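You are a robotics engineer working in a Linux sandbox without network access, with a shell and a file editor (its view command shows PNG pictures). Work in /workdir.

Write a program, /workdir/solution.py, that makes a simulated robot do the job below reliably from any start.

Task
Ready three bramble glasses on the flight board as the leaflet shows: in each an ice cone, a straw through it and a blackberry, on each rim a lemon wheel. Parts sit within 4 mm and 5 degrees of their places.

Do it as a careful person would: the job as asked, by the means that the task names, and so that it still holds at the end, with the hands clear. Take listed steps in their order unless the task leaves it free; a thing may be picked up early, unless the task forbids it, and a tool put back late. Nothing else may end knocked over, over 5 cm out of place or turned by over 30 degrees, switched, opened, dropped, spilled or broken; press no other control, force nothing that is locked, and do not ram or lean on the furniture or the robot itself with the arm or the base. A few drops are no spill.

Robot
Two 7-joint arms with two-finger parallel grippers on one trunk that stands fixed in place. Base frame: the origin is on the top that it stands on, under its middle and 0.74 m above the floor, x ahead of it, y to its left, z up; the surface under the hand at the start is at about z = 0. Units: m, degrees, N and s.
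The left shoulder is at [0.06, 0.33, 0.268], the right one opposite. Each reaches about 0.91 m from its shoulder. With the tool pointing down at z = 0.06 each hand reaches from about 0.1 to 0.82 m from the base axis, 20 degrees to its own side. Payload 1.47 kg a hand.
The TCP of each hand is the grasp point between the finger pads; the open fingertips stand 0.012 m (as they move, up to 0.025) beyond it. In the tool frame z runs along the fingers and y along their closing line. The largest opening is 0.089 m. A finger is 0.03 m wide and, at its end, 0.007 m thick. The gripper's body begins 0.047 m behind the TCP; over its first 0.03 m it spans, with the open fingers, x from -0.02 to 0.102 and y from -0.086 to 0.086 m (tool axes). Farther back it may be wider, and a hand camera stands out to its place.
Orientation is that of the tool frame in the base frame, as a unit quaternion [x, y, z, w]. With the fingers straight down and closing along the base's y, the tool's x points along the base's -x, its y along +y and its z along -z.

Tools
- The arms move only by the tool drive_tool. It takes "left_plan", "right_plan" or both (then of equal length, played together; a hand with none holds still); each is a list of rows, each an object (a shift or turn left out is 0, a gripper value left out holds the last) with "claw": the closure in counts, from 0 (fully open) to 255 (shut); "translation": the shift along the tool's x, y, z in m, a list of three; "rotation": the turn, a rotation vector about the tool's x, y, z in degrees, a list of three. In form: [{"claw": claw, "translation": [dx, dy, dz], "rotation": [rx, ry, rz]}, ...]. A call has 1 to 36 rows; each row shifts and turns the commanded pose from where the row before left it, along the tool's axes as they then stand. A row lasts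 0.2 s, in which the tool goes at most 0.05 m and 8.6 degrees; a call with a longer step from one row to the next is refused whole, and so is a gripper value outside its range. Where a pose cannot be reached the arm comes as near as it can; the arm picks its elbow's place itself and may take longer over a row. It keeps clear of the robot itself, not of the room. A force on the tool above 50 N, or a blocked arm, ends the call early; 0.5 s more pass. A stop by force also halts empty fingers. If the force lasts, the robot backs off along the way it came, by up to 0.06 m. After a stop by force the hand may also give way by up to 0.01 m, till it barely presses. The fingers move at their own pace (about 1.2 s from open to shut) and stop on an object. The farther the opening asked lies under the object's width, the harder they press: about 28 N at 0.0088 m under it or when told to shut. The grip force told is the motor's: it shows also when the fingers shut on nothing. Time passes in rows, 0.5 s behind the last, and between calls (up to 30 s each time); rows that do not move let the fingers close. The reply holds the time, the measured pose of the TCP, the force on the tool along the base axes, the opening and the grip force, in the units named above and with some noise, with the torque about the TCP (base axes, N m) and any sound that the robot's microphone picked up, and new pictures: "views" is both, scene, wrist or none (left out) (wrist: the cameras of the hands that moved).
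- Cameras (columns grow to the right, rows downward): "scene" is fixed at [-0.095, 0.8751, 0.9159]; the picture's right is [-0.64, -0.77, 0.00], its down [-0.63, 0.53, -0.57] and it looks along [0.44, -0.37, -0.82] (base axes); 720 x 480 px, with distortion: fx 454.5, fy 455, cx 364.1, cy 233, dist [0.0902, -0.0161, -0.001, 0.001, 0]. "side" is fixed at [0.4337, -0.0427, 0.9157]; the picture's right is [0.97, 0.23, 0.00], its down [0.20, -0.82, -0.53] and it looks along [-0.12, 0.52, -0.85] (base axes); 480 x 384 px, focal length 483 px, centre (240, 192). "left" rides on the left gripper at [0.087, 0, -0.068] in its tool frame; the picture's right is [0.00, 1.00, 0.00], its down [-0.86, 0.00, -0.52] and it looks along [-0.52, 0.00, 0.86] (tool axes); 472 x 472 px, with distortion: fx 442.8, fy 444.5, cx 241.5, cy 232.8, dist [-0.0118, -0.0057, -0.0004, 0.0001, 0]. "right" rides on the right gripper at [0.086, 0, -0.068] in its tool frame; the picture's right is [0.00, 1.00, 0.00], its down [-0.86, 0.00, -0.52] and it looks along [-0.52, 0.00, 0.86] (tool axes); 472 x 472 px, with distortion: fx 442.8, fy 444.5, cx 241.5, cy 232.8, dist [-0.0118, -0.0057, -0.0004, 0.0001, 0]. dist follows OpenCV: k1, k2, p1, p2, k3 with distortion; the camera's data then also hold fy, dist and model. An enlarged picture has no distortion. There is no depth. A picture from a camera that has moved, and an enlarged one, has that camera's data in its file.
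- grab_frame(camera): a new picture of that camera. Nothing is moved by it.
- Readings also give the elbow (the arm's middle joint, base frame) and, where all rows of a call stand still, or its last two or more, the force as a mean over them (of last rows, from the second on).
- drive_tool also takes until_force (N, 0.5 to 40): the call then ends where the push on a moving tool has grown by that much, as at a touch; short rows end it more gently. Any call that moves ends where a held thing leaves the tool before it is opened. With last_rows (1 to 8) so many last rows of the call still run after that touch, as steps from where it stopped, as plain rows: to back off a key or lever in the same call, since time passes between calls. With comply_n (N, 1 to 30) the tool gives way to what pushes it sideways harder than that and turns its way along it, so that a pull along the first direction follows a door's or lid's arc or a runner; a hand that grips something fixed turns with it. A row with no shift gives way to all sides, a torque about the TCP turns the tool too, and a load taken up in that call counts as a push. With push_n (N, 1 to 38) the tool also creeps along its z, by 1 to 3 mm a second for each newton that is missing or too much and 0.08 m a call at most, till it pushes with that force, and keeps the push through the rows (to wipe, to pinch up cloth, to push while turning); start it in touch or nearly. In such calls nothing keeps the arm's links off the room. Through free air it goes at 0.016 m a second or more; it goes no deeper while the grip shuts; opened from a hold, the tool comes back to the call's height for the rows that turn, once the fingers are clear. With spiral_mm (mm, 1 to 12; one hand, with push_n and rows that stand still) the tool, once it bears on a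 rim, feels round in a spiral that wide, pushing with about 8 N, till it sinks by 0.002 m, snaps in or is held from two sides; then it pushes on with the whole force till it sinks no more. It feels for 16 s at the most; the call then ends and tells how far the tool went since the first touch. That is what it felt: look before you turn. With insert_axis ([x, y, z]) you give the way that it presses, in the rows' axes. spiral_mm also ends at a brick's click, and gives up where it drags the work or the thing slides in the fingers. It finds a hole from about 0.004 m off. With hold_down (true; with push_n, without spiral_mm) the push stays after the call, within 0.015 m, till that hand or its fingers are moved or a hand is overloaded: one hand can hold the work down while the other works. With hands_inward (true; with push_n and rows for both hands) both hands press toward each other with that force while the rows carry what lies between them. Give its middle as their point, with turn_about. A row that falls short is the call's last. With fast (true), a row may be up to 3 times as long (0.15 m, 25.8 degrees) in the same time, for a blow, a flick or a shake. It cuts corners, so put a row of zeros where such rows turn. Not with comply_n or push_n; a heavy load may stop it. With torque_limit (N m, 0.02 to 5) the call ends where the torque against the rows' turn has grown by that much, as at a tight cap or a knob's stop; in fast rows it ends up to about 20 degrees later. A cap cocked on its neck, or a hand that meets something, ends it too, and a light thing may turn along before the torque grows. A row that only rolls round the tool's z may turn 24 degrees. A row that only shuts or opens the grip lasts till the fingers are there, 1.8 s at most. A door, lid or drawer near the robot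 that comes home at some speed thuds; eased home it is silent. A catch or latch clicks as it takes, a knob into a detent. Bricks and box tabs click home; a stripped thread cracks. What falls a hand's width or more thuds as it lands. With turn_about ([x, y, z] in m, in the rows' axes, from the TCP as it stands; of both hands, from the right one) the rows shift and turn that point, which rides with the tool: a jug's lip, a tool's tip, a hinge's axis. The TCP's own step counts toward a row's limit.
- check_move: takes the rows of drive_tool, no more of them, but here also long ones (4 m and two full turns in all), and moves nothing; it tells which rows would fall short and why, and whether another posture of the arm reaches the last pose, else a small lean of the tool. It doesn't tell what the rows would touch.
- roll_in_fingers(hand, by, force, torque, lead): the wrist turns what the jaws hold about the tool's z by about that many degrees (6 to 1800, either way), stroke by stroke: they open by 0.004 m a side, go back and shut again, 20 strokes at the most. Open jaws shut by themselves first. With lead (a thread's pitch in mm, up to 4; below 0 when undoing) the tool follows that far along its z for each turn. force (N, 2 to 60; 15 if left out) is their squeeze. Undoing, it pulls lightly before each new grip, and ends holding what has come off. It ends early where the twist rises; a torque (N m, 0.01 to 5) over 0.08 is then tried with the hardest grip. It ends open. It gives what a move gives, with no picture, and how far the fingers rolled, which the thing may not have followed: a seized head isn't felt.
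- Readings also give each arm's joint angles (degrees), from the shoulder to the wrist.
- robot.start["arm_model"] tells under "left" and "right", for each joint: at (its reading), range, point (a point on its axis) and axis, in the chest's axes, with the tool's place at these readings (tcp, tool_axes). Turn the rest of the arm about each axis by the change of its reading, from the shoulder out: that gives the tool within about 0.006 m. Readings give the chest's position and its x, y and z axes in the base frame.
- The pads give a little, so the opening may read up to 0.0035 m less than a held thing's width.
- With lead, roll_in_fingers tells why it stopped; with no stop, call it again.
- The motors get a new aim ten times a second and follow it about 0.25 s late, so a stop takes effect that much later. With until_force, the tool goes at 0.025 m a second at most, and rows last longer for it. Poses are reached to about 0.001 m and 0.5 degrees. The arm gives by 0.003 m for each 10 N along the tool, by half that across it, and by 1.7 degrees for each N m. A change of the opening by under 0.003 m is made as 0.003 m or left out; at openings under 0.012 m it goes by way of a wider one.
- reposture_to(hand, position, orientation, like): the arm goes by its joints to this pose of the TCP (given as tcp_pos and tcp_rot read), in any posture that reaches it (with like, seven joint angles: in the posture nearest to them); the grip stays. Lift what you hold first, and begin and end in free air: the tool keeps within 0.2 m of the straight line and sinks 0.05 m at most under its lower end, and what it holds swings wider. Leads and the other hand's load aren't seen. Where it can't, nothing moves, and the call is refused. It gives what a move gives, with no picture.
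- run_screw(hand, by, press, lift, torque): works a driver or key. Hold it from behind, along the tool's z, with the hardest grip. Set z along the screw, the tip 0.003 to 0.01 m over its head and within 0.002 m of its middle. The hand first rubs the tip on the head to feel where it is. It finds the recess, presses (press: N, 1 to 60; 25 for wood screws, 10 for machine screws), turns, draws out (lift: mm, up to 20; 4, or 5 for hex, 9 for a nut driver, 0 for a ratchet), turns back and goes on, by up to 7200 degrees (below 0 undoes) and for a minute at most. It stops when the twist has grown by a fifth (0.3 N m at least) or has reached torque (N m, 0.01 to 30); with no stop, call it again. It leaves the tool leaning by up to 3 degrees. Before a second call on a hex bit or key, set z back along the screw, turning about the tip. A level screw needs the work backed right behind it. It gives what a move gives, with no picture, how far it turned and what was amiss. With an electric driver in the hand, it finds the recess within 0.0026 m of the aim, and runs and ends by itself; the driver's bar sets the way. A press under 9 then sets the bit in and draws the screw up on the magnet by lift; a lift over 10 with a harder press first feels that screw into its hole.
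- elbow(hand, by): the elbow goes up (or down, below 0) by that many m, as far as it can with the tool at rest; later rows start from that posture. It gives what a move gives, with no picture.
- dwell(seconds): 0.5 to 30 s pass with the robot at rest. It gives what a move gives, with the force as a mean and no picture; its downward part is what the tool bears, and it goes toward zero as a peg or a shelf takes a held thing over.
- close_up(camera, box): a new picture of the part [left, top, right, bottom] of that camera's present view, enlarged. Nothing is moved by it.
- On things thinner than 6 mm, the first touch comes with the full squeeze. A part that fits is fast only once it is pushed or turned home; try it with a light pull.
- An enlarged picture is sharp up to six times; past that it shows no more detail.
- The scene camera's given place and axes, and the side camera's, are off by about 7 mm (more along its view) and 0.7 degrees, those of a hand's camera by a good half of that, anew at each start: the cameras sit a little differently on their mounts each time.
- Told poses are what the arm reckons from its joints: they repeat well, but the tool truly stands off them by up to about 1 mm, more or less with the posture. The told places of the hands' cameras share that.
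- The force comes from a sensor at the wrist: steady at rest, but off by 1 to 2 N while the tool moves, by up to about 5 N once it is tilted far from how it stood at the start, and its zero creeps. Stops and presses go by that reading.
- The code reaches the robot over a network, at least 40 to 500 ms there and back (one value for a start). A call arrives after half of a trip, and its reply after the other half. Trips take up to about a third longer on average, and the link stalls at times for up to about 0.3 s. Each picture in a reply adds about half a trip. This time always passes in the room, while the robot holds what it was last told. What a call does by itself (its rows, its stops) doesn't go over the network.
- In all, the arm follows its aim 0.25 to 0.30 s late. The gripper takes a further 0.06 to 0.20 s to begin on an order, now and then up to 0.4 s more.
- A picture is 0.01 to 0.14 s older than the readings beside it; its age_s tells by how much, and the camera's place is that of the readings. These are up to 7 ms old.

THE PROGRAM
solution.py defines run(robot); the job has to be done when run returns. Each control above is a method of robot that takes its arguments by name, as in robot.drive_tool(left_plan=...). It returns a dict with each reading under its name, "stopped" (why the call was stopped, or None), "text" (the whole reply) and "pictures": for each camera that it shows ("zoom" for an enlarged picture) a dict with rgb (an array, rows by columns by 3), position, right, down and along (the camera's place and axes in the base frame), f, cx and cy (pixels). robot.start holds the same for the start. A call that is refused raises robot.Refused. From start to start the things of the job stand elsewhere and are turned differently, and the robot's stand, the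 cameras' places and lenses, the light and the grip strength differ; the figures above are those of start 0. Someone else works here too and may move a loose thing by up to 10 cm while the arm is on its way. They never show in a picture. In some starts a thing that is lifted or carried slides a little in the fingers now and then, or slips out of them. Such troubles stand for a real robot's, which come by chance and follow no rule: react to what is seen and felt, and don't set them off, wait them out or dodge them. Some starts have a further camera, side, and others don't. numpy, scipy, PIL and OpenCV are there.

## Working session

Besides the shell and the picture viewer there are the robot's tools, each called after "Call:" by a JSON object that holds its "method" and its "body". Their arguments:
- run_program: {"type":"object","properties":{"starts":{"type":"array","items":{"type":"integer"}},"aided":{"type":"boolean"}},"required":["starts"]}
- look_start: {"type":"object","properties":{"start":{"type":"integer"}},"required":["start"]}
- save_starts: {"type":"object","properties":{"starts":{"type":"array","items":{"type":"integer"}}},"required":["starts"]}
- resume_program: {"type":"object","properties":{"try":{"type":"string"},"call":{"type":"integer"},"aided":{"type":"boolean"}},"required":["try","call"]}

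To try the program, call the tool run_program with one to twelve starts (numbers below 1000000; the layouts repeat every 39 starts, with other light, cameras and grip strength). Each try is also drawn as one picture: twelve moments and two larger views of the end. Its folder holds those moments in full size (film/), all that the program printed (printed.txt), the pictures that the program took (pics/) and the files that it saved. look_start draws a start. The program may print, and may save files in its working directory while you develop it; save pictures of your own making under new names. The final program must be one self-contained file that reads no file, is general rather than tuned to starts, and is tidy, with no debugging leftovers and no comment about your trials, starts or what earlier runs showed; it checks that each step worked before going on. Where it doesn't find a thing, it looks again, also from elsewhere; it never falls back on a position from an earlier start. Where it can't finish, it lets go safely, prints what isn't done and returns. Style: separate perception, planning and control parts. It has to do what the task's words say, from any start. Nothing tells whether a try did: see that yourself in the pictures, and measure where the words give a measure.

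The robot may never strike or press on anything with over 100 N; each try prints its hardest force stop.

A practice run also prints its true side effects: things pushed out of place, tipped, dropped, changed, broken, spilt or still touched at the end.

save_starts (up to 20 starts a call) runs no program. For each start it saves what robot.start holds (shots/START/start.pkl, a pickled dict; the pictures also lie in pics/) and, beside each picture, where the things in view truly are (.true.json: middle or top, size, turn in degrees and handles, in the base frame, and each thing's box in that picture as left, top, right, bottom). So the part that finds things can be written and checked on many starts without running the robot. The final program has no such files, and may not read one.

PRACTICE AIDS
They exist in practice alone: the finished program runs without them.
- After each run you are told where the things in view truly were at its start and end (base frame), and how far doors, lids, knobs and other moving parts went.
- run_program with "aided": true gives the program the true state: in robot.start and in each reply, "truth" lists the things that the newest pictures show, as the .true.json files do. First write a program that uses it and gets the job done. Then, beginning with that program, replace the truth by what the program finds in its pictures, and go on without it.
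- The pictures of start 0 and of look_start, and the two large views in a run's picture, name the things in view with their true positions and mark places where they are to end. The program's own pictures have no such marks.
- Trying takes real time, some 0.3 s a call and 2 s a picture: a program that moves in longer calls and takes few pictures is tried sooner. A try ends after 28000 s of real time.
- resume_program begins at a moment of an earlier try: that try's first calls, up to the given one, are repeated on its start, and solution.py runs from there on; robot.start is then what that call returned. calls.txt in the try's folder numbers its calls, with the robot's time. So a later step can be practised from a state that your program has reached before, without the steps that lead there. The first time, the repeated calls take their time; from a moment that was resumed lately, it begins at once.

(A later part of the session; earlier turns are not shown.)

```bash
cd /workdir && wc -l parts/*.py && cat parts/00_head.py parts/10_geometry.py parts/30_planning.py
```

```text
    70 parts/00_head.py
   132 parts/10_geometry.py
   137 parts/20_view.py
   130 parts/22_search.py
   265 parts/23_fit.py
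   151 parts/24_find.py
   127 parts/25_fallen.py
   113 parts/26_scene.py
   341 parts/30_planning.py
   208 parts/35_handling.py
   278 parts/40_control.py
   713 parts/50_job.py
  2665 total
"""Readies three bramble glasses on the flight board, in the order that the leaflet shows.

Parts of this file: measures, geometry, perception, planning, control, and the job itself.
Lengths are in m, angles in rad unless a name says otherwise; places are in the base frame.
"""
import copy
from collections import Counter
from contextlib import suppress
from dataclasses import dataclass, field, replace
from functools import cached_property
from itertools import product

import cv2
import numpy as np
from scipy import ndimage
from scipy.optimize import least_squares
from scipy.spatial import ConvexHull
from scipy.spatial.transform import Rotation

# ======================================================================================
# Measures of the parts, and their places according to the leaflet
# ======================================================================================

BOARD_LENGTH, BOARD_WIDTH, BOARD_TOP = 0.33, 0.11, 0.018
SEAT_PITCH, SEAT_RADIUS, SEAT_FLOOR = 0.11, 0.0372, 0.011
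GLASS_HEIGHT, RIM_RADIUS, LIP_RADIUS = 0.096, 0.0396, 0.0012
CONE_HEIGHT, CONE_FOOT_RADIUS, CONE_TOP_RADIUS = 0.1, 0.028, 0.0108
CONE_TAPER, CONE_FLAT = (CONE_FOOT_RADIUS - CONE_TOP_RADIUS) / CONE_HEIGHT, np.radians(30)     # it has twelve flats
FUNNEL_RADIUS, FUNNEL_DEPTH, CONE_BORE = 0.0062, 0.005, 0.004
STRAW_LENGTH, STRAW_RADIUS, STRAW_BORE = 0.16, 0.003, 0.0024
WHEEL_RADIUS, WHEEL_THICKNESS, SLOT_END = 0.021, 0.007, 0.002
BERRY_AXES, BERRY_LOOK = np.array([0.011, 0.0095, 0.009]), 0.945      # its knobbly outline looks that much smaller

RIM_HEIGHT = SEAT_FLOOR + GLASS_HEIGHT      # of a seated glass
WEDGE_RATIO = 5.1       # a berry between cone and glass sinks this many times as far as the cone moves away
CONE_LEAD = 0.0022      # a cone is first set this far toward the berry's side
TOLERANCE, ANGLE_TOLERANCE = 0.004, np.radians(5)


@dataclass(frozen=True, eq=False)
class Kind:
    """A kind of part. Its own z is up when it stands; the origin is its middle."""
    name: str
    height: float
    stock_height: float     # of its middle, where it is laid out
    pitch: float            # between neighbours in their holder
    final_height: float     # of its middle, when it is in place
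    offset: float           # of its place from the glass's axis
    bearing: float          # of its place, from the board's long axis
    posts: tuple            # upright cylinders that cover it: x, radius, top
    balls: tuple            # balls that cover it: x, z, radius


BOARD = Kind("flight board", BOARD_TOP, 0.009, 0.0, 0.009, 0.0, 0.0,
             tuple((x, BOARD_WIDTH / 2, BOARD_TOP / 2) for x in np.linspace(-0.115, 0.115, 7)), ())
GLASS = Kind("glass", GLASS_HEIGHT, 0.048, 0.14, 0.059, 0.0, 0.0, ((0, 0.041, 0.048),),
             ((0, -0.026, 0.043), (0, 0.026, 0.046)))
CONE = Kind("ice cone", CONE_HEIGHT, 0.054, 0.09, 0.076, 0.0, 0.0,
            ((0, 0.0125, 0.05), (0, 0.0155, 0.04), (0, 0.021, 0.022), (0, 0.029, -0.01)),
            ((0, -0.037, 0.031), (0, 0, 0.024), (0, 0.035, 0.017)))
STRAW = Kind("straw", STRAW_LENGTH, 0.088, 0.045, 0.106, 0.0, 0.0, ((0, 0.004, 0.08),),
             tuple((0, z, 0.005) for z in np.arange(-0.077, 0.08, 0.014)))
WHEEL = Kind("lemon wheel", 2 * WHEEL_RADIUS, 0.032, 0.045, 0.105, RIM_RADIUS, np.radians(34.4),
             tuple((x, 0.005, top) for x, top in ((-0.017, 0.015), (-0.008, 0.021), (0, 0.021), (0.008, 0.021),
                                                  (0.017, 0.015))), ((0, 0, 0.021),))
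BERRY = Kind("blackberry", 2 * BERRY_AXES[2], 0.013, 0.046, 0.085, 0.027, np.radians(241.5),
             ((0, 0.011, 0.009),), ((0, 0, 0.011),))
KINDS = (GLASS, CONE, STRAW, WHEEL, BERRY)      # in the leaflet's order
RESTS_ON = {GLASS: (), CONE: (GLASS,), STRAW: (GLASS, CONE), WHEEL: (GLASS,), BERRY: (GLASS, CONE)}

# ======================================================================================
# Geometry
# ======================================================================================

UP = np.array([0.0, 0.0, 1.0])
LEANING, LYING = 0.2, 0.6       # tilts from which a part no longer counts as upright, and as standing


def plane_rotation(angle, i, j):
    angle = np.asarray(angle, float)
    m = np.zeros(angle.shape + (3, 3))
    m[..., 3 - i - j, 3 - i - j] = 1
    m[..., i, i] = m[..., j, j] = np.cos(angle)
    m[..., j, i] = np.sin(angle)
    m[..., i, j] = -np.sin(angle)
    return m


def rot_x(angle):
    return plane_rotation(angle, 1, 2)


def rot_y(angle):
    return plane_rotation(angle, 2, 0)


def rot_z(angle):
    return plane_rotation(angle, 0, 1)


def rotvec_of(matrix):
    return Rotation.from_matrix(matrix).as_rotvec()


def matrix_of(rotvec):
    return Rotation.from_rotvec(rotvec).as_matrix()


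def wrap(angle, period=2 * np.pi):
    return (angle + period / 2) % period - period / 2


def unit(v):
    return v / np.linalg.norm(v, axis=-1, keepdims=True)


def heading(angle):
    """The level unit vector(s) at this bearing."""
    return np.stack([np.cos(angle), np.sin(angle), np.zeros_like(angle, float)], -1)


def bearing(v):
    return np.arctan2(v[..., 1], v[..., 0])


def at_height(point, z):
    return np.array([point[0], point[1], z])


def level_distance(a, b):
    return float(np.hypot(a[0] - b[0], a[1] - b[1]))


def tool_axes(camera_bearing, lean=0.0):
    """Fingers down, the camera toward `camera_bearing`, the wrist leaning that way by `lean`."""
    return rot_z(camera_bearing) @ rot_y(lean) @ np.diag([1.0, -1.0, -1.0])


@dataclass(eq=False)
class Pose:
    pos: np.ndarray
    rot: np.ndarray

    def __matmul__(self, other):
        return Pose(self.pos + self.rot @ other.pos, self.rot @ other.rot)

    def inverse(self):
        return Pose(-self.pos @ self.rot, self.rot.T)

    def apply(self, points):
        return self.pos + np.asarray(points) @ self.rot.T

    def shifted(self, by):
        return Pose(self.pos + by, self.rot)

    @property
    def yaw(self):
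        return float(bearing(self.rot[:, 0]))

    @property
    def tilt(self):
        return float(np.arccos(np.clip(self.rot[2, 2], -1, 1)))


def standing(pos, yaw=0.0):
    return Pose(np.asarray(pos, float), rot_z(yaw))


@dataclass(eq=False)
class Part:
    kind: Kind
    pose: Pose
    felt: bool = False      # of a cone: whether a flat is known to face along its x
    checked: bool = False   # whether it was seen to be in its place
    baffled: list = field(default_factory=list)     # the sides whose arms have found no way with it

    @property
    def pos(self):
        return self.pose.pos

    @property
    def upright(self):
        return self.pose.tilt < LEANING

    @property
    def lying(self):
        """A wheel that has rolled on its edge does not lie."""
        return abs(self.pose.rot[2, 1]) > np.sin(LYING) if self.kind is WHEEL else self.pose.tilt > LYING

    def balls(self):
        shape = np.array(self.kind.balls)
        return np.c_[self.pose.apply(shape[:, [0, 0, 1]] * [1, 0, 1]), shape[:, 2]]

    def posts(self):
        if not self.upright:
            balls = self.balls()
            return np.c_[balls[:, :2], balls[:, 3], balls[:, 2] + balls[:, 3]]
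        shape = np.array(self.kind.posts)
        tops = self.pose.apply(shape[:, [0, 0, 2]] * [1, 0, 1])
        return np.c_[tops[:, :2], shape[:, 1], tops[:, 2]]


# ======================================================================================
# Planning: the arm's kinematics, its clearance, postures and routes
# ======================================================================================

SHOULDER = {"left": np.array([0.06, 0.33, 0.268]), "right": np.array([0.06, -0.33, 0.268])}
MIRROR = {"left": np.array([1.0, -1.0, 1.0]), "right": np.ones(3)}
JOINT_SIGN = {"left": np.array([-1.0, 1, -1, 1, -1, 1, -1]), "right": np.ones(7)}
JOINT_LOW = np.radians([-175, -116, -175, 30, -175, 6, -175])     # the wrist is never bent through straight
JOINT_HIGH = np.radians([175, 118, 175, 181, 175, 178, 175])
UPPER_ARM = np.array([0.0525, 0.0, 0.293])
FOREARM = np.array([-0.0775, 0.0, 0.3425])
WRIST_TO_TCP = np.array([-0.076, 0.0, 0.247])
CAMERA_IN_TOOL = np.array([0.087, 0.0, -0.068])
CAMERA_SLANT = np.radians(31.1)
FULL_OPENING = 0.0888
COLUMN_RADIUS, COLUMN_TOP = 0.066, 0.31
CARRY_TILT = np.radians(10)

# Balls that cover the right arm's links: link, centre in the link's frame, radius.
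ARM_BALLS = np.array([
    [1, 0, .066, .04, .055], [1, 0, .062, .11, .055], [1, 0, 0, .16, .05],
    [2, 0, 0, .22, .052], [2, .0525, .01, .293, .056],
    [3, 0, -.072, 0, .05], [3, -.035, -.072, .045, .048], [3, -.07, -.066, .09, .048],
    [3, -.0775, 0, .1, .047], [3, -.0775, 0, .145, .045], [3, -.0775, 0, .19, .044],
    [4, 0, -.025, -.12, .037], [4, 0, -.055, -.08, .035], [4, 0, -.06, -.04, .035], [4, 0, -.06, 0, .038],
    [5, 0, 0, 0, .042], [5, -.076, 0, -.02, .044], [5, -.076, 0, .025, .042], [5, -.076, 0, .07, .042]])
ARM_LINKS = ARM_BALLS[:, 0].astype(int)
MAST_BALLS = np.array([[0.05, 0, 0.06, 0.04], [0, 0, 0.04, 0.055], [-0.12, 0, 0.78, 0.12]]
                      + [[-0.2 * z + 0.01, 0, z, 0.04] for z in np.arange(0.1, 0.72, 0.05)])


def fingertip_reach(opening):
    """How far the fingertips stand beyond the TCP at this opening."""
    swing = (opening / 2 - 0.0095) / 0.055
    return 0.025 - 0.055 * (1 - np.sqrt(1 - swing ** 2))


def hand_balls(opening):
    """Balls (x, y, z, radius in the tool frame) that cover the hand at this opening."""
    half, tip, share = opening / 2, fingertip_reach(opening), opening / FULL_OPENING
    joint = np.array([0, half + 0.012, tip - 0.048])
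    knuckle = np.array([0, 0.048 + 0.032 * share, -0.039 - 0.031 * share ** 1.3])
    finger = ([[x, half + 0.0035, tip - 0.005, 0.005] for x in (-0.011, 0, 0.011)]
              + [[x, half + 0.006, tip - d, 0.008] for x in (-0.008, 0.008) for d in (0.018, 0.032)]
              + [[*joint, 0.014], [*(joint + knuckle) / 2, 0.011], [*knuckle, 0.011]]
              + [[x, y, -0.058, 0.012] for x in (-0.009, 0.017) for y in (0.007, 0.024, 0.042)]
              + [[0.004, 0.026, -0.072, 0.026], [0, 0.02, -0.105, 0.034], [0, 0.012, -0.14, 0.038]])
    middle = [[0.004, 0, -0.071, 0.025], [-0.043, 0, -0.092, 0.021], [-0.043, 0, -0.11, 0.021],
              [0.091, 0, -0.083, 0.02], [0.05, 0, -0.115, 0.011], [0.068, 0, -0.104, 0.011]]
    return np.vstack([finger, np.array(finger) * [1, -1, 1, 1], middle])


def link_frames(side, q):
    """Origins (..., 7, 3) and axes (..., 7, 3, 3) of the links; the last is the tool."""
    q = np.asarray(q) * JOINT_SIGN[side]
    axes, r = [], np.eye(3)
    for k in range(7):
        r = r @ (rot_y(q[..., k]) if k % 2 else rot_z(q[..., k] + np.pi * (k == 6)))
        axes.append(r)
    shoulder = np.broadcast_to(SHOULDER[side], q.shape[:-1] + (3,))
    elbow = shoulder + axes[2] @ UPPER_ARM
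    wrist = elbow + axes[3] @ FOREARM
    tcp = wrist + axes[5] @ WRIST_TO_TCP
    return np.stack([shoulder] * 3 + [elbow, wrist, wrist, tcp], -2), np.stack(axes, -3)


def postures(side, pos, rot):
    """Joint angles (n, 7) that put the tool at this pose, one set for each few degrees of wrist roll."""
    q7 = np.radians(np.arange(-168.0, 169.0, 4.0))
    r6 = rot @ rot_z(-q7 - np.pi)
    reach = pos - r6 @ WRIST_TO_TCP - SHOULDER[side]
    a, b = np.linalg.norm(UPPER_ARM), np.linalg.norm(FOREARM)
    found = []
    with np.errstate(invalid="ignore"):
        q4 = (np.arccos(((reach ** 2).sum(1) - a * a - b * b) / (2 * a * b))
              + np.arctan2(UPPER_ARM[0], UPPER_ARM[2]) - np.arctan2(FOREARM[0], FOREARM[2]))
        d4 = rot_y(-q4) @ UPPER_ARM + FOREARM
        d6 = np.einsum("nji,nj->ni", r6, reach)
        spread = np.arccos(d4[:, 2] / np.hypot(d6[:, 0], d6[:, 2]))
        for q6 in -np.arctan2(d6[:, 0], d6[:, 2]) + np.array([spread, -spread]):
            d5 = np.einsum("nij,nj->ni", rot_y(q6), d6)
            q5 = np.arctan2(0, d4[:, 0]) - bearing(d5)
            r3 = r6 @ rot_y(-q6) @ rot_z(-q5) @ rot_y(-q4)
            for s in (1, -1):
                q1 = np.arctan2(s * r3[:, 1, 2], s * r3[:, 0, 2])
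                q2 = s * np.arccos(np.clip(r3[:, 2, 2], -1, 1))
                q3 = np.arctan2(s * r3[:, 2, 1], -s * r3[:, 2, 0])
                found.append(np.stack([q1, q2, q3, q4, wrap(q5), wrap(q6), q7], 1))
    q = np.concatenate(found) * JOINT_SIGN[side]
    return q[joint_margin(q) > 0]


def joint_margin(q):
    return np.minimum(q - JOINT_LOW, JOINT_HIGH - q).min(-1)


def follow(side, q, pos, rot, steps):
    """Postures (steps, n, 7) that the arm's own control takes along straight lines to the poses."""
    origins, axes = link_frames(side, q)
    start, turn = origins[:, 6], rotvec_of(rot @ axes[:, 6].swapaxes(1, 2))
    first, path = axes[:, 6], []
    for share in np.arange(1, steps + 1) / steps:
        for _ in range(2):
            origins, axes = link_frames(side, q)
            joint_axes = np.stack([axes[:, k, :, 2 - k % 2] for k in range(7)], 1) * JOINT_SIGN[side][:, None]
            jacobian = np.concatenate([np.cross(joint_axes, origins[:, 6:] - origins), joint_axes], 2)
            error = np.hstack([start + share * (pos - start) - origins[:, 6],
                               rotvec_of(matrix_of(share * turn) @ first @ axes[:, 6].swapaxes(1, 2))])
            normal = jacobian.swapaxes(1, 2) @ jacobian + 1e-6 * np.eye(6)
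            q = q + (jacobian @ np.linalg.solve(normal, error[..., None]))[..., 0]
        path.append(q)


def arm_balls(side, q, hand):
    """Centres (n, k, 3) and radii (k) of the balls of the arm and of `hand` in postures q (n, 7)."""
    origins, axes = link_frames(side, q)
    links = origins[:, ARM_LINKS] + np.einsum("nkij,kj->nki", axes[:, ARM_LINKS], ARM_BALLS[:, 1:4] * MIRROR[side])
    tool = origins[:, 6:] + hand[:, :3] @ axes[:, 6].swapaxes(1, 2)
    return np.concatenate([links, tool], 1), np.r_[ARM_BALLS[:, 4], hand[:, 3]]


def ball_gaps(centres, radii, others, other_radii):
    """The least gap (n) between two sets of balls."""
    square = ((centres ** 2).sum(-1)[..., None] + (others ** 2).sum(-1)[..., None, :]
              - 2 * centres @ others.swapaxes(-1, -2))
    return (np.sqrt(np.maximum(square, 0)) - radii[:, None] - other_radii).min((-1, -2))


def post_gaps(centres, radii, posts):
    """The least gap (n) between balls and upright cylinders (x, y, radius, top) that stand on the table."""
    out = np.hypot(centres[..., 0, None] - posts[:, 0], centres[..., 1, None] - posts[:, 1]) - posts[:, 2]
    over = centres[..., 2, None] - posts[:, 3]
    gap = np.hypot(np.maximum(out, 0), np.maximum(over, 0)) + np.minimum(np.maximum(out, over), 0)
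    return (gap.min(-1) - radii).min(-1)


@dataclass
class Space:
    """What one arm has to keep clear of."""
    side: str
    room: "Room"
    posts: np.ndarray       # the job's things, as upright cylinders
    other_arm: np.ndarray   # balls

    def room_gap(self, centres, radii):
        gap = self.room.gap(centres, radii)
        return np.minimum(gap, post_gaps(centres, radii, self.posts)) if len(self.posts) else gap

    def hand_gap(self, pos, rot, hand):
        """Clearance (n) of the hand alone at tool poses (n, 3), (n, 3, 3)."""
        centres = pos[:, None] + hand[:, :3] @ rot.swapaxes(1, 2)
        return np.minimum(self.room_gap(centres, hand[:, 3]), self.column_gap(centres, hand[:, 3]) - 0.014)

    def column_gap(self, centres, radii):
        return post_gaps(centres, radii, np.array([[*s[:2], COLUMN_RADIUS, COLUMN_TOP] for s in SHOULDER.values()]))

    def gap(self, q, hand, links_only=False):
        """Clearance (n) of the whole arm in postures (n, 7); `links_only` leaves out hand against room."""
        centres, radii = arm_balls(self.side, q, hand)
        link = np.r_[ARM_LINKS, np.full(len(hand), 6)]
        fixed = np.vstack([MAST_BALLS, self.other_arm])

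        def pick(mask):
            return centres[:, mask], radii[mask]

        gaps = [self.room_gap(*pick(link < 6)) - 0.012,
                self.room.wall_y - (centres[..., 1] + radii)[:, link <= 3].max(1) - 0.045,
                self.column_gap(*pick((link >= 3) & (link < 6))) + 0.004,
                self.column_gap(*pick(link == 6)) - 0.014,
                ball_gaps(*pick(link >= 2), fixed[:, :3], fixed[:, 3]) - 0.01,
                ball_gaps(*pick((link == 4) | (link == 5)), *pick(link <= 2)) + 0.002,
                ball_gaps(*pick(link == 6), *pick(link <= 2)) - 0.037,
                ball_gaps(*pick(link == 6), *pick(link == 3)),
                joint_margin(q) * 0.15 - 0.006]
        if not links_only:
            gaps.append(self.room_gap(*pick(link == 6)))
        return np.min(gaps, 0)


@dataclass
class Stand:
    """A way to work at one place: the tool's axes and its places from above down to the work."""
    rot: np.ndarray
    path: list
    cost: float = 0.0
    posture: np.ndarray = None  # at the path's first place
    note: object = None


def tightness(gap):
    """The cost of a clearance."""
    return np.where(gap > 0, 4 * np.exp(-np.maximum(gap, 0) / 0.008), np.inf)


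def awkwardness(side, q, now):
    """The cost of postures: far from the present one, or far from elbow up."""
    elbow = link_frames(side, q)[0][:, 3]
    return (0.12 * np.abs(q - now).max(1) + 0.04 * np.abs(q - now).sum(1) + 0.1 * q[:, 2] ** 2
            + 0.05 * q[:, 4] ** 2 + 3 * np.maximum(0.45 - elbow[:, 2], 0) + 0.4 * np.maximum(q[:, 6] ** 2 - 6, 0))


def best_stands(space, stands, hand, now, count=4):
    """The stands that the arm can take, each with its best posture and cost, the cheapest first."""
    side, seeds, owner = space.side, [], []
    for k, stand in enumerate(stands):
        places = np.concatenate([np.linspace(a, b, 5) for a, b in zip(stand.path, stand.path[1:] or stand.path)])
        stand.cost += float(tightness(space.hand_gap(places, np.array([stand.rot]), hand).min()))
        q = postures(side, stand.path[-1], stand.rot) if np.isfinite(stand.cost) else []
        if len(q):
            seeds.append(q)
            owner += [k] * len(q)
    if not seeds:
        return []
    q, owner = np.concatenate(seeds), np.array(owner)
    base = np.array([s.cost for s in stands])
    order = np.argsort(base[owner] + awkwardness(side, q, now))
    kept, costs = [], []
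    for chunk in np.array_split(order, len(order) // 400 + 1):
        gap = space.gap(q[chunk], hand, links_only=True)
        kept += list(chunk[gap > 0])
        costs += list((base[owner[chunk]] + awkwardness(side, q[chunk], now) + tightness(gap))[gap > 0])
        if np.sum(np.array(costs) < base[owner[chunk[-1]]] + awkwardness(side, q[chunk[-1:]], now)[0] + 0.3) > 120:
            break
    if not kept:
        return []
    kept = np.array(kept)[np.argsort(costs)[:160]]
    q, owner = q[kept], owner[kept]
    gap = space.gap(q, hand, links_only=True)
    rot = np.array([stands[k].rot for k in owner])
    for i in range(len(stands[0].path) - 2, -1, -1):
        place = np.array([stands[k].path[i] for k in owner])
        path = follow(side, q, place, rot, 6)
        for through in path[1::2]:
            gap = np.minimum(gap, space.gap(through, hand, links_only=True))
        jump = np.abs(np.diff(np.concatenate([q[None], path]), axis=0)).max((0, 2))
        q = path[-1]
        gap[(jump > 0.35) | (np.linalg.norm(link_frames(side, q)[0][:, 6] - place, axis=1) > 0.001)] = -1
    cost = base[owner] + awkwardness(side, q, now) + tightness(gap)
    chosen = {}
    for i in np.argsort(cost):
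        if np.isfinite(cost[i]) and owner[i] not in chosen and len(chosen) < count:
            stand = stands[owner[i]]
            chosen[owner[i]] = Stand(stand.rot, stand.path, float(cost[i]), q[i], stand.note)
    return list(chosen.values())


def tilts(side, q, upright):
    """How far from the vertical the tool-frame direction `upright` points in postures q (n, 7)."""
    return np.arccos(np.clip((link_frames(side, q)[1][:, 6] @ upright)[:, 2], -1, 1))


def levelled(side, q, upright):
    """The postures near q (n, 7) that have the TCP at the same place and `upright` vertical."""
    origins, axes = link_frames(side, q)
    turn = np.cross(axes[:, 6] @ upright, UP) / np.sinc(tilts(side, q, upright) / np.pi)[:, None]
    return follow(side, q, origins[:, 6], matrix_of(turn) @ axes[:, 6], 5)[-1]


def plan_route(space, start, goal, hand, upright=None):
    """Postures to pass through from start to goal (the last one), straight in the joints; None if none is found.

    With `upright`, that direction of the tool frame keeps near the vertical all the way."""
    ends = np.array([start, goal])
    end_gaps = space.gap(ends, hand)
    most_tilt = None if upright is None else CARRY_TILT + tilts(space.side, ends, upright).max()

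    def way(a, b):
        if upright is None or tilts(space.side, np.linspace(a, b, 12), upright).max() < most_tilt / 2:
            return [b]
        between = np.linspace(a, b, int(np.abs(b - a).max() / 0.7) + 3)[1:-1]
        return list(levelled(space.side, between, upright)) + [b]

    def clear(a, b, margin):
        stops = [a] + way(a, b)
        q = np.concatenate([np.linspace(c, d, int(np.abs(d - c).max() / 0.04) + 2) for c, d in zip(stops, stops[1:])])
        if upright is not None and tilts(space.side, q, upright).max() > most_tilt:
            return False
        to_ends = np.abs(q[:, None] - ends).max(2)
        need = np.minimum(margin, (end_gaps - 0.003 + 0.02 * to_ends).min(1))
        coarse = slice(None, None, 5)
        return (space.gap(q[coarse], hand) > need[coarse]).all() and (space.gap(q, hand) > need).all()

    def shortened(route, margin):
        out, i = [], 0
        while i < len(route) - 1:
            j = next(j for j in range(len(route) - 1, i, -1) if j == i + 1 or clear(route[i], route[j], margin))
            out += way(route[i], route[j])
            i = j
        return out

    rng = np.random.default_rng(0)
    origins, axes = link_frames(space.side, ends)
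    raised = [follow(space.side, ends, origins[:, 6] + rise * UP, axes[:, 6], 6)[-1] for rise in (0.06, 0.14)]
    for margin in (0.025, 0.012):
        for via in [[]] + [[r[0]] for r in raised] + [[r[1]] for r in raised] + [list(r) for r in raised]:
            route = [start] + via + [goal]
            if all(clear(a, b, margin) for a, b in zip(route, route[1:])):
                return shortened(route, margin)
        trees = [[(start, None)], [(goal, None)]]
        for attempt in range(300):
            spread = 0.25 + attempt / 250
            samples = start + rng.uniform(-0.1, 1.1, (24, 1)) * (goal - start) + rng.normal(0, spread, (24, 7))
            samples = samples[link_frames(space.side, samples)[1][:, 6, 2, 2] < -0.6]
            if upright is not None and len(samples):
                samples = levelled(space.side, samples, upright)
            if len(samples):
                samples = samples[space.gap(samples, hand) > margin + 0.005]
            if not len(samples):
                continue
            joined = []
            for tree in trees:
                near = np.argsort([np.linalg.norm(node - samples[0]) for node, _ in tree])[:2]
                parent = next((i for i in near if clear(tree[i][0], samples[0], margin)), None)
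                if parent is not None:
                    tree.append((samples[0], parent))
                    joined.append(tree)
            if len(joined) == 2:
                halves = []
                for tree in trees:
                    half, i = [], len(tree) - 1
                    while i is not None:
                        half.append(tree[i][0])
                        i = tree[i][1]
                    halves.append(half)
                return shortened(halves[0][::-1] + halves[1][1:], margin)
    return None


def hops(side, start, goal):
    """A straight joint move cut into pieces over which the tool keeps near a straight line."""
    for count in range(1, 9):
        q = np.linspace(start, goal, 8 * count + 1)
        tcp = link_frames(side, q)[0][:, 6]
        pieces = [tcp[8 * k:8 * k + 9] for k in range(count)]
        if all(np.linalg.norm(p - np.linspace(p[0], p[-1], 9), axis=1).max() < 0.09
               and p[:, 2].min() > min(p[0, 2], p[-1, 2]) - 0.025 for p in pieces):
            break
    return list(q[8::8])
```

```bash
cd /workdir && cat parts/35_handling.py parts/40_control.py
```

```text
@dataclass(frozen=True)
class Grip:
    """How the fingers take a kind of part."""
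    height: float       # of the point that the pads cover, in the part's frame
    bite: float         # how far the fingertips reach past that point
    wide: float         # the opening on the way in
    asks: tuple         # the openings to ask for, one after the other, till the squeeze is enough
    squeeze: float      # in N
    holds: tuple        # the least and the greatest opening at which the fingers rest on the part
    loose: float        # the opening that lets go
    rises: tuple        # over the pick, from where the hand looks at the part: first and last
    descents: tuple     # over the place, likewise
    leans: tuple        # in degrees, the preferred one first
    aside: float = 0.0  # leaning fingers shift by this times the lean's sine, to keep their lower corners high


GRIPS = {
    GLASS: Grip(0.032, 0.012, FULL_OPENING, (0.07,), 10, (0.075, 0.084), FULL_OPENING, (0.11, 0.04), (0.11, 0.015),
                (0, -15, -30, 15, -42, 30)),
    CONE: Grip(0.040, 0.013, 0.05, (0.0,), 10, (0.022, 0.036), 0.036, (0.11, 0.035), (0.1, 0.012),
               (0, -15, 15, -30, 30)),
    STRAW: Grip(0.065, 0.015, 0.026, (0.0052, 0.0045, 0.0045, 0.0045), 2, (0.005, 0.0075), 0.016, (0.085, 0.04),
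                (0.135, 0.108), (0, 15, -15)),
    WHEEL: Grip(0.0055, 0.0, 0.024, (0.007,) + (0.0063,) * 6, 1.2, (0.0064, 0.009), 0.014, (0.09, 0.028), (0.06, 0.028),
                (0, -15, 15, -30, 30, 45, -45)),
    BERRY: Grip(0.0, 0.004, 0.036, (), 0.45, (0.0165, 0.0229), 0.026, (0.09, 0.028), (0.06, 0.012),
                (0, -15, 15, -30, 30, 45, -45), aside=0.014),
}
LYING_GRIPS = {
    **GRIPS,
    GLASS: replace(GRIPS[GLASS], height=0.026, bite=0.006, holds=(0.073, 0.084), leans=(40, 30, -55, -70)),
    CONE: replace(GRIPS[CONE], height=0.025, bite=0.008, wide=0.06, holds=(0.022, 0.044), loose=0.052,
                  leans=(40, 30, -55, -70)),
    STRAW: replace(GRIPS[STRAW], height=0.06, bite=0.012, leans=(0, -15, 15, -35, -50, -60, -70, 30, 45, -90, 90, -110)),
    WHEEL: Grip(0.0, 0.0015, 0.0575, (), 1.0, (0.039, 0.0445), 0.052, (0.09, 0.028), (), (35, 40, 30), aside=-0.0223),
}   # a lying wheel is taken by its rind, between the fingers' lower corners
WHEEL_ROLLS = np.radians(sorted(range(-165, 181, 15), key=abs))
CONE_TIP = Grip(0.046, 0.0015, 0.029, (0.018,), 5, (0.02, 0.027), 0.029, (0.085, 0.015), (), (0, -15, 15, -30, 30, 45, -45))


def grip_of(part):
    return (LYING_GRIPS if part.lying else GRIPS)[part.kind]


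def grasp_of(grip, turn, lean):
    """The tool's pose in the part's frame."""
    rot = tool_axes(turn, lean)
    offset = [-grip.aside * np.sin(lean), 0, grip.bite - fingertip_reach(np.mean(grip.holds))]
    return Pose(grip.height * UP + rot @ offset, rot)


def like_turns(kind):
    """Turns about its own z after which a part of this kind is the same as before."""
    step = {WHEEL: np.pi, BERRY: np.pi, CONE: CONE_FLAT}.get(kind, np.radians(15))
    return step * np.arange(round(2 * np.pi / step))


@dataclass
class Target:
    """Where a part is to go: in the glass with this axis, the leaflet's long axis lying at the bearing `yaw`."""
    kind: Kind
    axis: np.ndarray
    yaw: float

    def poses(self):
        """A berry slides to the middle of the cone's flat that it falls on, so one flat is to face its place."""
        kind, direction = self.kind, self.yaw + (BERRY if self.kind is CONE else self.kind).bearing
        pos = at_height(self.axis, kind.final_height) + kind.offset * heading(direction)
        if kind is BERRY:
            return [Pose(pos, rot_z(direction + turn) @ rot_x(roll))       # it rolls as it falls, so any roll will do
                    for roll in np.radians([0, -15, 15, -30, 30, -45, 45, -60, 60]) for turn in (np.pi / 2, -np.pi / 2)]
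        return [standing(pos, direction + turn) for turn in like_turns(kind)]

    def release(self, pose, grasp):
        """The tool's pose at which the part is let go.

        The fingers do not fit between cone and glass: they come as low as they can, and a berry drops the last bit."""
        tool = pose @ grasp
        if self.kind is not BERRY:
            return tool
        grip, margin = GRIPS[BERRY], 0.0018
        outline = ([(x, 0) for x in np.linspace(-0.015, 0.015, 13)]
                   + [(x, back) for x in (-0.015, 0.015) for back in np.linspace(0, 0.02, 11)])
        points = tool.apply([[x, side * y, fingertip_reach(grip.holds[1]) - back] for x, back in outline
                             for y in (grip.holds[1] / 2 - 0.001, grip.loose / 2 + 0.008) for side in (-1, 1)])
        radii = np.linalg.norm((points - self.axis)[:, :2], axis=1)
        flank = np.interp(radii - margin, [CONE_TOP_RADIUS, CONE_FOOT_RADIUS], CONE.final_height + CONE_SOLID[[-1, 0], 2])
        floor = np.where(radii > RIM_RADIUS - LIP_RADIUS - margin, RIM_HEIGHT + margin, flank)
        return tool.shifted((floor - points[:, 2]).max() * UP)

    def stands(self, grasp):
        stands = []
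        for pose in self.poses():
            if (pose @ grasp).rot[2, 2] < (-0.3 if self.kind is STRAW else -0.6):
                tool = self.release(pose, grasp)
                drop = tool.pos[2] - (pose @ grasp).pos[2]
                cost = 200 * max(drop - 0.025, 0) + 4 * max(tool.rot[2, 0] - 0.1, 0) * (self.kind is STRAW)
                stands.append(Stand(tool.rot, [tool.pos + GRIPS[self.kind].descents[0] * UP, tool.pos], cost, note=pose))
        return stands


@dataclass
class Spots:
    """Poses in which a part may be set down for the time being; the more upright, the better."""
    kind: Kind
    poses: list

    def stands(self, grasp):
        tools = [pose @ grasp for pose in self.poses]
        return [Stand(tool.rot, [tool.pos + GRIPS[self.kind].rises[0] * UP, tool.pos], 2 * pose.tilt, note=pose)
                for pose, tool in zip(self.poses, tools) if tool.rot[2, 2] < -0.3 and abs(tool.rot[2, 1]) < 0.2]


def upright_grasps(part):
    """For each lean of the fingers, the grasps that the part's symmetry allows."""
    grip, turns = GRIPS[part.kind], like_turns(part.kind) + np.pi / 2 * (part.kind is BERRY)
    return [[grasp_of(grip, turn, lean) for turn in turns] for lean in np.radians(grip.leans)]


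def fallen_grasps(part):
    """Grasps from the side of the part's top, with the closing line level and the fingertips just clear of the ground.

    A wheel can be gripped from any side, and then be rolled upright step by step.
    A straw that is gripped squarely can only be laid elsewhere, and is taken near its middle for that."""
    kind, grip, grasps = part.kind, grip_of(part), []
    ground = part.pose.apply(SOLIDS[kind])[:, 2].min() + 0.0008
    corners = [[x, 0, fingertip_reach(np.mean(grip.holds))] for x in (-0.015, 0.015)]
    if kind is WHEEL:
        rolls, leans, turn = WHEEL_ROLLS, grip.leans if part.lying else [0], np.pi / 2 * part.lying
    else:
        rolls, leans, turn = [0.0], grip.leans, bearing(part.pose.rot[2])
    for roll, lean, side in product(rolls, np.radians(leans), (0, np.pi)):
        how = replace(grip, height=0.015) if abs(lean) > 1.3 else grip
        tool = Pose(part.pos, part.pose.rot @ rot_y(roll)) @ grasp_of(how, turn + side, lean)
        if tool.rot[2, 2] < -0.45 and (abs(tool.rot[2, 1]) < 0.15 or not part.lying):
            grasps.append([part.pose.inverse() @ tool.shifted(max(ground - tool.apply(corners)[:, 2].min(), 0) * UP)])
    return grasps


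def pick_stands(part, grasps):
    tools = [part.pose @ grasp for grasp in grasps]
    return [Stand(tool.rot, [tool.pos + GRIPS[part.kind].rises[0] * UP, tool.pos], note=grasp)
            for grasp, tool in zip(grasps, tools)]


def plan_pick(part, target, pick_space, place_space, now):
    """Stands to take the part from, such that it can be brought to the target afterwards; the best first."""
    grip, options = grip_of(part), []
    for rank, grasps in enumerate(upright_grasps(part) if part.upright else fallen_grasps(part)):
        penalty = 0.2 * rank
        if options and options[0].cost < penalty + 1.2:
            break
        picks = best_stands(pick_space, pick_stands(part, grasps), hand_balls(grip.wide), now)
        if not picks:
            continue
        places = best_stands(place_space, target.stands(picks[0].note), hand_balls(grip.loose), picks[0].posture, count=1)
        options += [replace(pick, cost=pick.cost + place.cost + penalty) for pick in picks for place in places]
        options.sort(key=lambda stand: stand.cost)
    return options


def plan_feel(cone, space, now):
    """Stands from which the hand can grip a cone and turn to and fro round it; the more upright, the better it feels."""
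    balls = hand_balls(GRIPS[CONE].wide)
    balls = np.vstack([np.c_[balls[:, :3] @ rot_z(turn * CONE_FLAT), balls[:, 3]] for turn in (-0.4, 0.4)])
    stands = [replace(stand, cost=10 * stand.note.rot[2, 0] ** 2)
              for grasps in upright_grasps(cone) for stand in pick_stands(cone, grasps)]
    return best_stands(space, stands, balls, now)


def cone_tip_stands(cone, direction):
    """Stands to pinch a cone's top from, round its straw, with the jaws closing along this bearing."""
    frame, stands = standing(at_height(cone.pos, CONE.final_height), direction), []
    for turn in (np.pi / 2, -np.pi / 2):
        for lean in np.radians(CONE_TIP.leans):
            tool = frame @ grasp_of(CONE_TIP, turn, lean)
            stands.append(Stand(tool.rot, [tool.pos + CONE_TIP.rises[0] * UP, tool.pos], cost=abs(lean) + max(lean, 0)))
    return stands


def plan_parking(space, now, busy):
    """Stands that keep an arm high, near its shoulder, and as far as can be from the space over the busy places."""
    side, hand, outward = space.side, hand_balls(FULL_OPENING), np.sign(SHOULDER[space.side][1])
    q = np.concatenate([postures(side, SHOULDER[side] + radius * heading(angle) + rise * UP, tool_axes(angle + turn))[::3]
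                        for angle in outward * np.radians([75, 50, 25, 10, 0]) for radius in (0.3, 0.24)
                        for rise in (0.1, 0.2) for turn in np.arange(4) * np.pi / 2])
    gap = space.gap(q, hand)
    q, gap = q[gap > 0], gap[gap > 0]
    centres, radii = arm_balls(side, q, hand)
    leeway = np.mean([np.minimum(post_gaps(centres, radii, np.array([[*place[:2], 0, 0.55]])), 0.3) for place in busy], 0)
    cost = awkwardness(side, q, now) + tightness(gap) - 15 * leeway
    return [Stand(None, [], posture=q[k]) for k in np.argsort(cost)[:40:5]]


def look_stands(point, distances, slants, turns, toward=None):
    """Stands from which the camera looks at the point, standing off the vertical by `slants` toward `turns`."""
    stands = []
    for rank, distance in enumerate(distances):
        for slant in slants:
            for turn in turns:
                rot = tool_axes(turn, slant - CAMERA_SLANT)
                along = rot @ [-np.sin(CAMERA_SLANT), 0, np.cos(CAMERA_SLANT)]
                place = point - distance * along - rot @ CAMERA_IN_TOOL
                cost = 0.5 * rank + 2 * abs(slant - slants[0]) + (0 if toward is None else 2 - 2 * np.cos(turn - toward))
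                stands.append(Stand(rot, [place], cost))
    return stands


# ======================================================================================
# Control: one arm with its gripper and camera
# ======================================================================================

class Setback(Exception):
    """A step did not go as planned."""


class NoWay(Setback):
    """The arm cannot get to the work."""

    def __init__(self):
        super().__init__("the arm finds no way there")


class Refusal(Setback):
    """The robot has refused a call; nothing has moved."""


class Dropped(Setback):
    """The held part has left the fingers."""

    def __init__(self):
        super().__init__("a part has slipped out of the fingers")


class Missing(Setback):
    """A thing is not where it was believed to be."""

    def __init__(self, kind, part=None):
        super().__init__(f"a {kind.name} was not found")
        self.kind, self.part = kind, part


class Rig:
    """The robot and its newest readings."""

    def __init__(self, robot):
        self.robot, self.reply = robot, robot.start

    def call(self, control, **arguments):
        try:
            reply = getattr(self.robot, control)(**arguments)
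        except self.robot.Refused as refusal:
            raise Refusal(f"{control} was refused: {refusal}") from None
        self.reply = {**self.reply, **reply}
        if "left the tool" in (reply.get("stopped") or ""):
            raise Dropped
        return reply


class Hand:
    MAX_ROWS, ROW_TIME = 36, 0.2

    def __init__(self, rig, side):
        self.rig, self.side = rig, side
        self.camera = Camera()

    def reading(self, name):
        return np.array(self.rig.reply[f"{self.side}_{name}"], float)

    @property
    def pos(self):
        return self.reading("tcp_pos")

    @property
    def rot(self):
        return Rotation.from_quat(self.reading("tcp_rot")).as_matrix()

    @property
    def pose(self):
        return Pose(self.pos, self.rot)

    @property
    def posture(self):
        return np.radians(self.reading("joint angles"))

    @property
    def opening(self):
        return float(self.reading("opening"))

    @property
    def squeeze(self):
        return float(self.reading("finger_force"))

    def drive(self, rows, **options):
        """Plays the rows; returns why they were stopped, or None."""
        for first in range(0, len(rows), self.MAX_ROWS):
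            plan = {f"{self.side}_plan": rows[first:first + self.MAX_ROWS]}
            stopped = self.rig.call("drive_tool", **plan, **options)["stopped"]
            if stopped:
                return stopped
        return None

    def rows_through(self, poses, speed):
        """Rows along straight lines through the poses, easing in and out of each."""
        rows, pos, rot = [], self.pos, self.rot
        for goal, goal_rot in poses:
            shift, turn = goal - pos, rotvec_of(rot.T @ goal_rot)
            count = int(np.ceil(max(np.linalg.norm(shift) / (speed * self.ROW_TIME), np.linalg.norm(turn) / 0.13, 1)))
            shares = np.r_[0.5, np.ones(count - 1), 0.5] if count > 1 else np.ones(1)
            for share in shares / shares.sum():
                rows.append({"translation": (share * shift @ rot).tolist(),
                             "rotation": np.degrees(share * turn).tolist()})
                rot = rot @ matrix_of(share * turn)
            pos = goal
        return rows

    def move_through(self, poses, speed=0.15):
        stopped = self.drive(self.rows_through(poses, speed))
        if stopped:
            raise Setback(f"the {self.side} hand was stopped: {stopped}")

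    def move(self, pos, rot=None, speed=0.15):
        self.move_through([(pos, self.rot if rot is None else rot)], speed)

    def settle_at(self, pos, rot, speed=0.1):
        """Moves, and trims what is left of the error."""
        for _ in range(3):
            self.move(pos, rot, speed)
            if np.linalg.norm(self.pos - pos) < 0.0003 and np.linalg.norm(rotvec_of(self.rot.T @ rot)) < 0.002:
                return
        if np.linalg.norm(self.pos - pos) > 0.002:
            raise Setback(f"the {self.side} hand does not reach its aim")

    def settle_finely(self, pos, rot, direction):
        """The joints come to rest only at steps, which are about a millimetre at the tool.

        This tries one such rest after the other, till the error along the direction is small."""
        rng = np.random.default_rng(0)
        for count in range(20):
            error = self.pos - pos
            if abs(error @ direction) < 0.0001 + 0.00001 * count and np.linalg.norm(error) < 0.0009:
                return
            self.move(pos + np.cross(direction, rng.uniform(-0.0005, 0.0005, 3)), rot @ rot_z(rng.uniform(-0.01, 0.01)), 0.02)

    def feel_toward(self, pos, force, speed=0.02):
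        """Moves till the push on the tool has grown by `force`; tells whether it has."""
        return bool(self.drive(self.rows_through([(pos, self.rot)], speed), until_force=force))

    def bearing_side(self, depth):
        """Presses the load lightly on what it has touched, about `depth` under the TCP, and lifts it clear again.

        Returns the level direction in which the point of touch lies."""
        pos, force, moment = self.pos, self.reading("wrist_force"), self.reading("moment")
        self.move(pos - 0.0015 * UP, speed=0.01)
        force, moment = self.reading("wrist_force") - force, self.reading("moment") - moment
        self.move(pos + 0.002 * UP, speed=0.02)
        return unit(np.cross(UP, moment + depth * np.cross(UP, force)) + 1e-9)

    @staticmethod
    def claw(opening):
        return float(255 * (1 - np.clip(opening / FULL_OPENING, 0, 1)))

    def holds(self, grip):
        """Whether the fingers squeeze something of the right width."""
        return grip.holds[0] < self.opening < grip.holds[1] + 0.001 and self.squeeze > grip.squeeze / 2

    def set_opening(self, opening):
        self.drive([{"claw": self.claw(opening)}])
        return self.opening

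    def close_on(self, asks, enough):
        """Asks for one opening after the other till the squeeze is enough, so that soft parts are not dented."""
        for count, ask in enumerate(asks):
            if count:
                self.set_opening(max(ask + 0.006, 0.013))   # small changes of the opening are not carried out
            self.set_opening(ask)
            if self.squeeze >= enough:
                return

    def close_gently(self, narrowest, widest, enough):
        """Closes on a soft part whose width lies between these two.

        The jaws come to rest only at steps a millimetre apart, and press hard on a thing that is a whole step wider.
        So each try goes to a step just under the last opening that was too wide; where none lies, the jaws are
        turned round in mid-stroke, which shifts the steps."""
        step, wide, too_wide = 0.001, widest + 0.013, widest
        for _ in range(60):
            rests = np.array([self.set_opening(wide - less) for less in (0.001, 0.005, 0.009, 0.004)])
            phase = np.angle(np.exp(2j * np.pi * rests / step).mean()) / (2 * np.pi)
            aim = step * (np.floor(too_wide / step - 0.2 - phase) + phase)
            if aim > too_wide - 0.75 * step:
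                self.set_opening(aim + 0.35 * step)
                if self.squeeze >= enough or aim < narrowest:
                    return
                too_wide = aim
            self.drive([{"claw": self.claw(wide - 0.01 * (k % 2 == 0)), "translation": [0, 0, 0.0002 * (-1) ** k]}
                        for k in range(6)])

    def reposture(self, posture):
        origins, axes = link_frames(self.side, posture)
        reply = self.rig.call("reposture_to", hand=self.side, position=origins[6].tolist(),
                              orientation=Rotation.from_matrix(axes[6]).as_quat().tolist(),
                              like=np.degrees(posture).tolist())
        if reply["stopped"]:
            raise Setback(f"the {self.side} arm was stopped: {reply['stopped']}")

    def can_reach(self, poses):
        rows = self.rows_through(poses, 0.2)[:self.MAX_ROWS]
        return "fall short" not in self.rig.call("check_move", **{f"{self.side}_plan": rows})["text"]

    def view(self):
        picture = self.rig.call("grab_frame", camera=self.side)["pictures"][self.side]
        return View(self.camera, picture, self.pose, self.opening)


class Arm:
    """Takes a hand from stand to stand, clear of everything that the scene knows of."""

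    def __init__(self, hand, other, scene):
        self.hand, self.other, self.scene = hand, other, scene

    def space(self, without=(), other_posture=None):
        other_posture = self.other.posture if other_posture is None else other_posture
        centres, radii = arm_balls(self.other.side, other_posture[None], hand_balls(self.other.opening))
        return Space(self.hand.side, self.scene.room, self.scene.posts(without), np.c_[centres[0], radii])

    def travel(self, stands, load=None):
        """Goes to the first of the stands that there is a way to, and returns it. `load` is the held Part."""
        hand, balls = self.hand, hand_balls(self.hand.opening)
        if load:
            balls = np.vstack([balls, Part(load.kind, hand.pose.inverse() @ load.pose).balls()])
        for stand in stands:
            upright = hand.rot.T @ UP
            level = load and load.kind is not BERRY and (stand.rot @ upright)[2] > np.cos(LEANING)
            route = plan_route(self.space([load]), hand.posture, stand.posture, balls, upright if level else None)
            if route is None:
                continue
            try:
                for goal in route:
                    for posture in hops(hand.side, hand.posture, goal):
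                        self.hop(posture, balls, load)
            except Refusal:
                continue
            if len(stand.path) < 2 or hand.can_reach([(place, stand.rot) for place in stand.path]):
                return stand
        raise NoWay

    def hop(self, posture, balls, load):
        """A short move by the joints. Close to its own body the robot takes it only as rows, where it picks the
        elbow's way itself; so that way is foreseen and checked."""
        hand = self.hand
        try:
            hand.reposture(posture)
        except Refusal:
            origins, axes = link_frames(hand.side, np.linspace(hand.posture, posture, 4)[1:])
            poses, path = list(zip(origins[:, 6], axes[:, 6])), [hand.posture]
            for pos, rot in poses:
                path += list(follow(hand.side, path[-1][None], pos[None], rot[None], 6)[:, 0])
            clear = self.space([load]).gap(np.array(path[3:]), balls).min() > 0 and np.abs(path[-1] - posture).max() < 0.2
            if not clear or not hand.can_reach(poses):
                raise
            hand.move_through(poses)

    def go_to_best(self, stands, opening=None, without=(), load=None):
        balls = hand_balls(opening or self.hand.opening)
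        return self.travel(best_stands(self.space(without), stands, balls, self.hand.posture), load)

    @cached_property
    def parking(self):
        """Stands out of the other arm's way, the best first."""
        places = [part.pos for part in self.scene.stock] + 3 * [station.seat for station in self.scene.stations]
        busy = [place for place in places if level_distance(place, SHOULDER[self.other.side]) < 0.75]
        return plan_parking(self.space(), self.hand.posture, busy or [(0.3, 0.0), (0.3, -0.3)])

    def park(self):
        self.travel(self.parking)

    def look_at(self, point, distances, slants=(0.0, 0.25, 0.5), toward=None, unlike=None):
        """A view of the point, if possible from the bearing `toward`; with `unlike`, from another side than that view."""
        turns = np.radians(np.arange(0.0, 360, 30))
        if unlike:
            turns = turns[np.cos(turns - bearing(unlike.tool.rot[:, 0])) < 0.3]
        self.go_to_best(look_stands(np.asarray(point, float), distances, slants, turns, toward))
        return self.hand.view()
```

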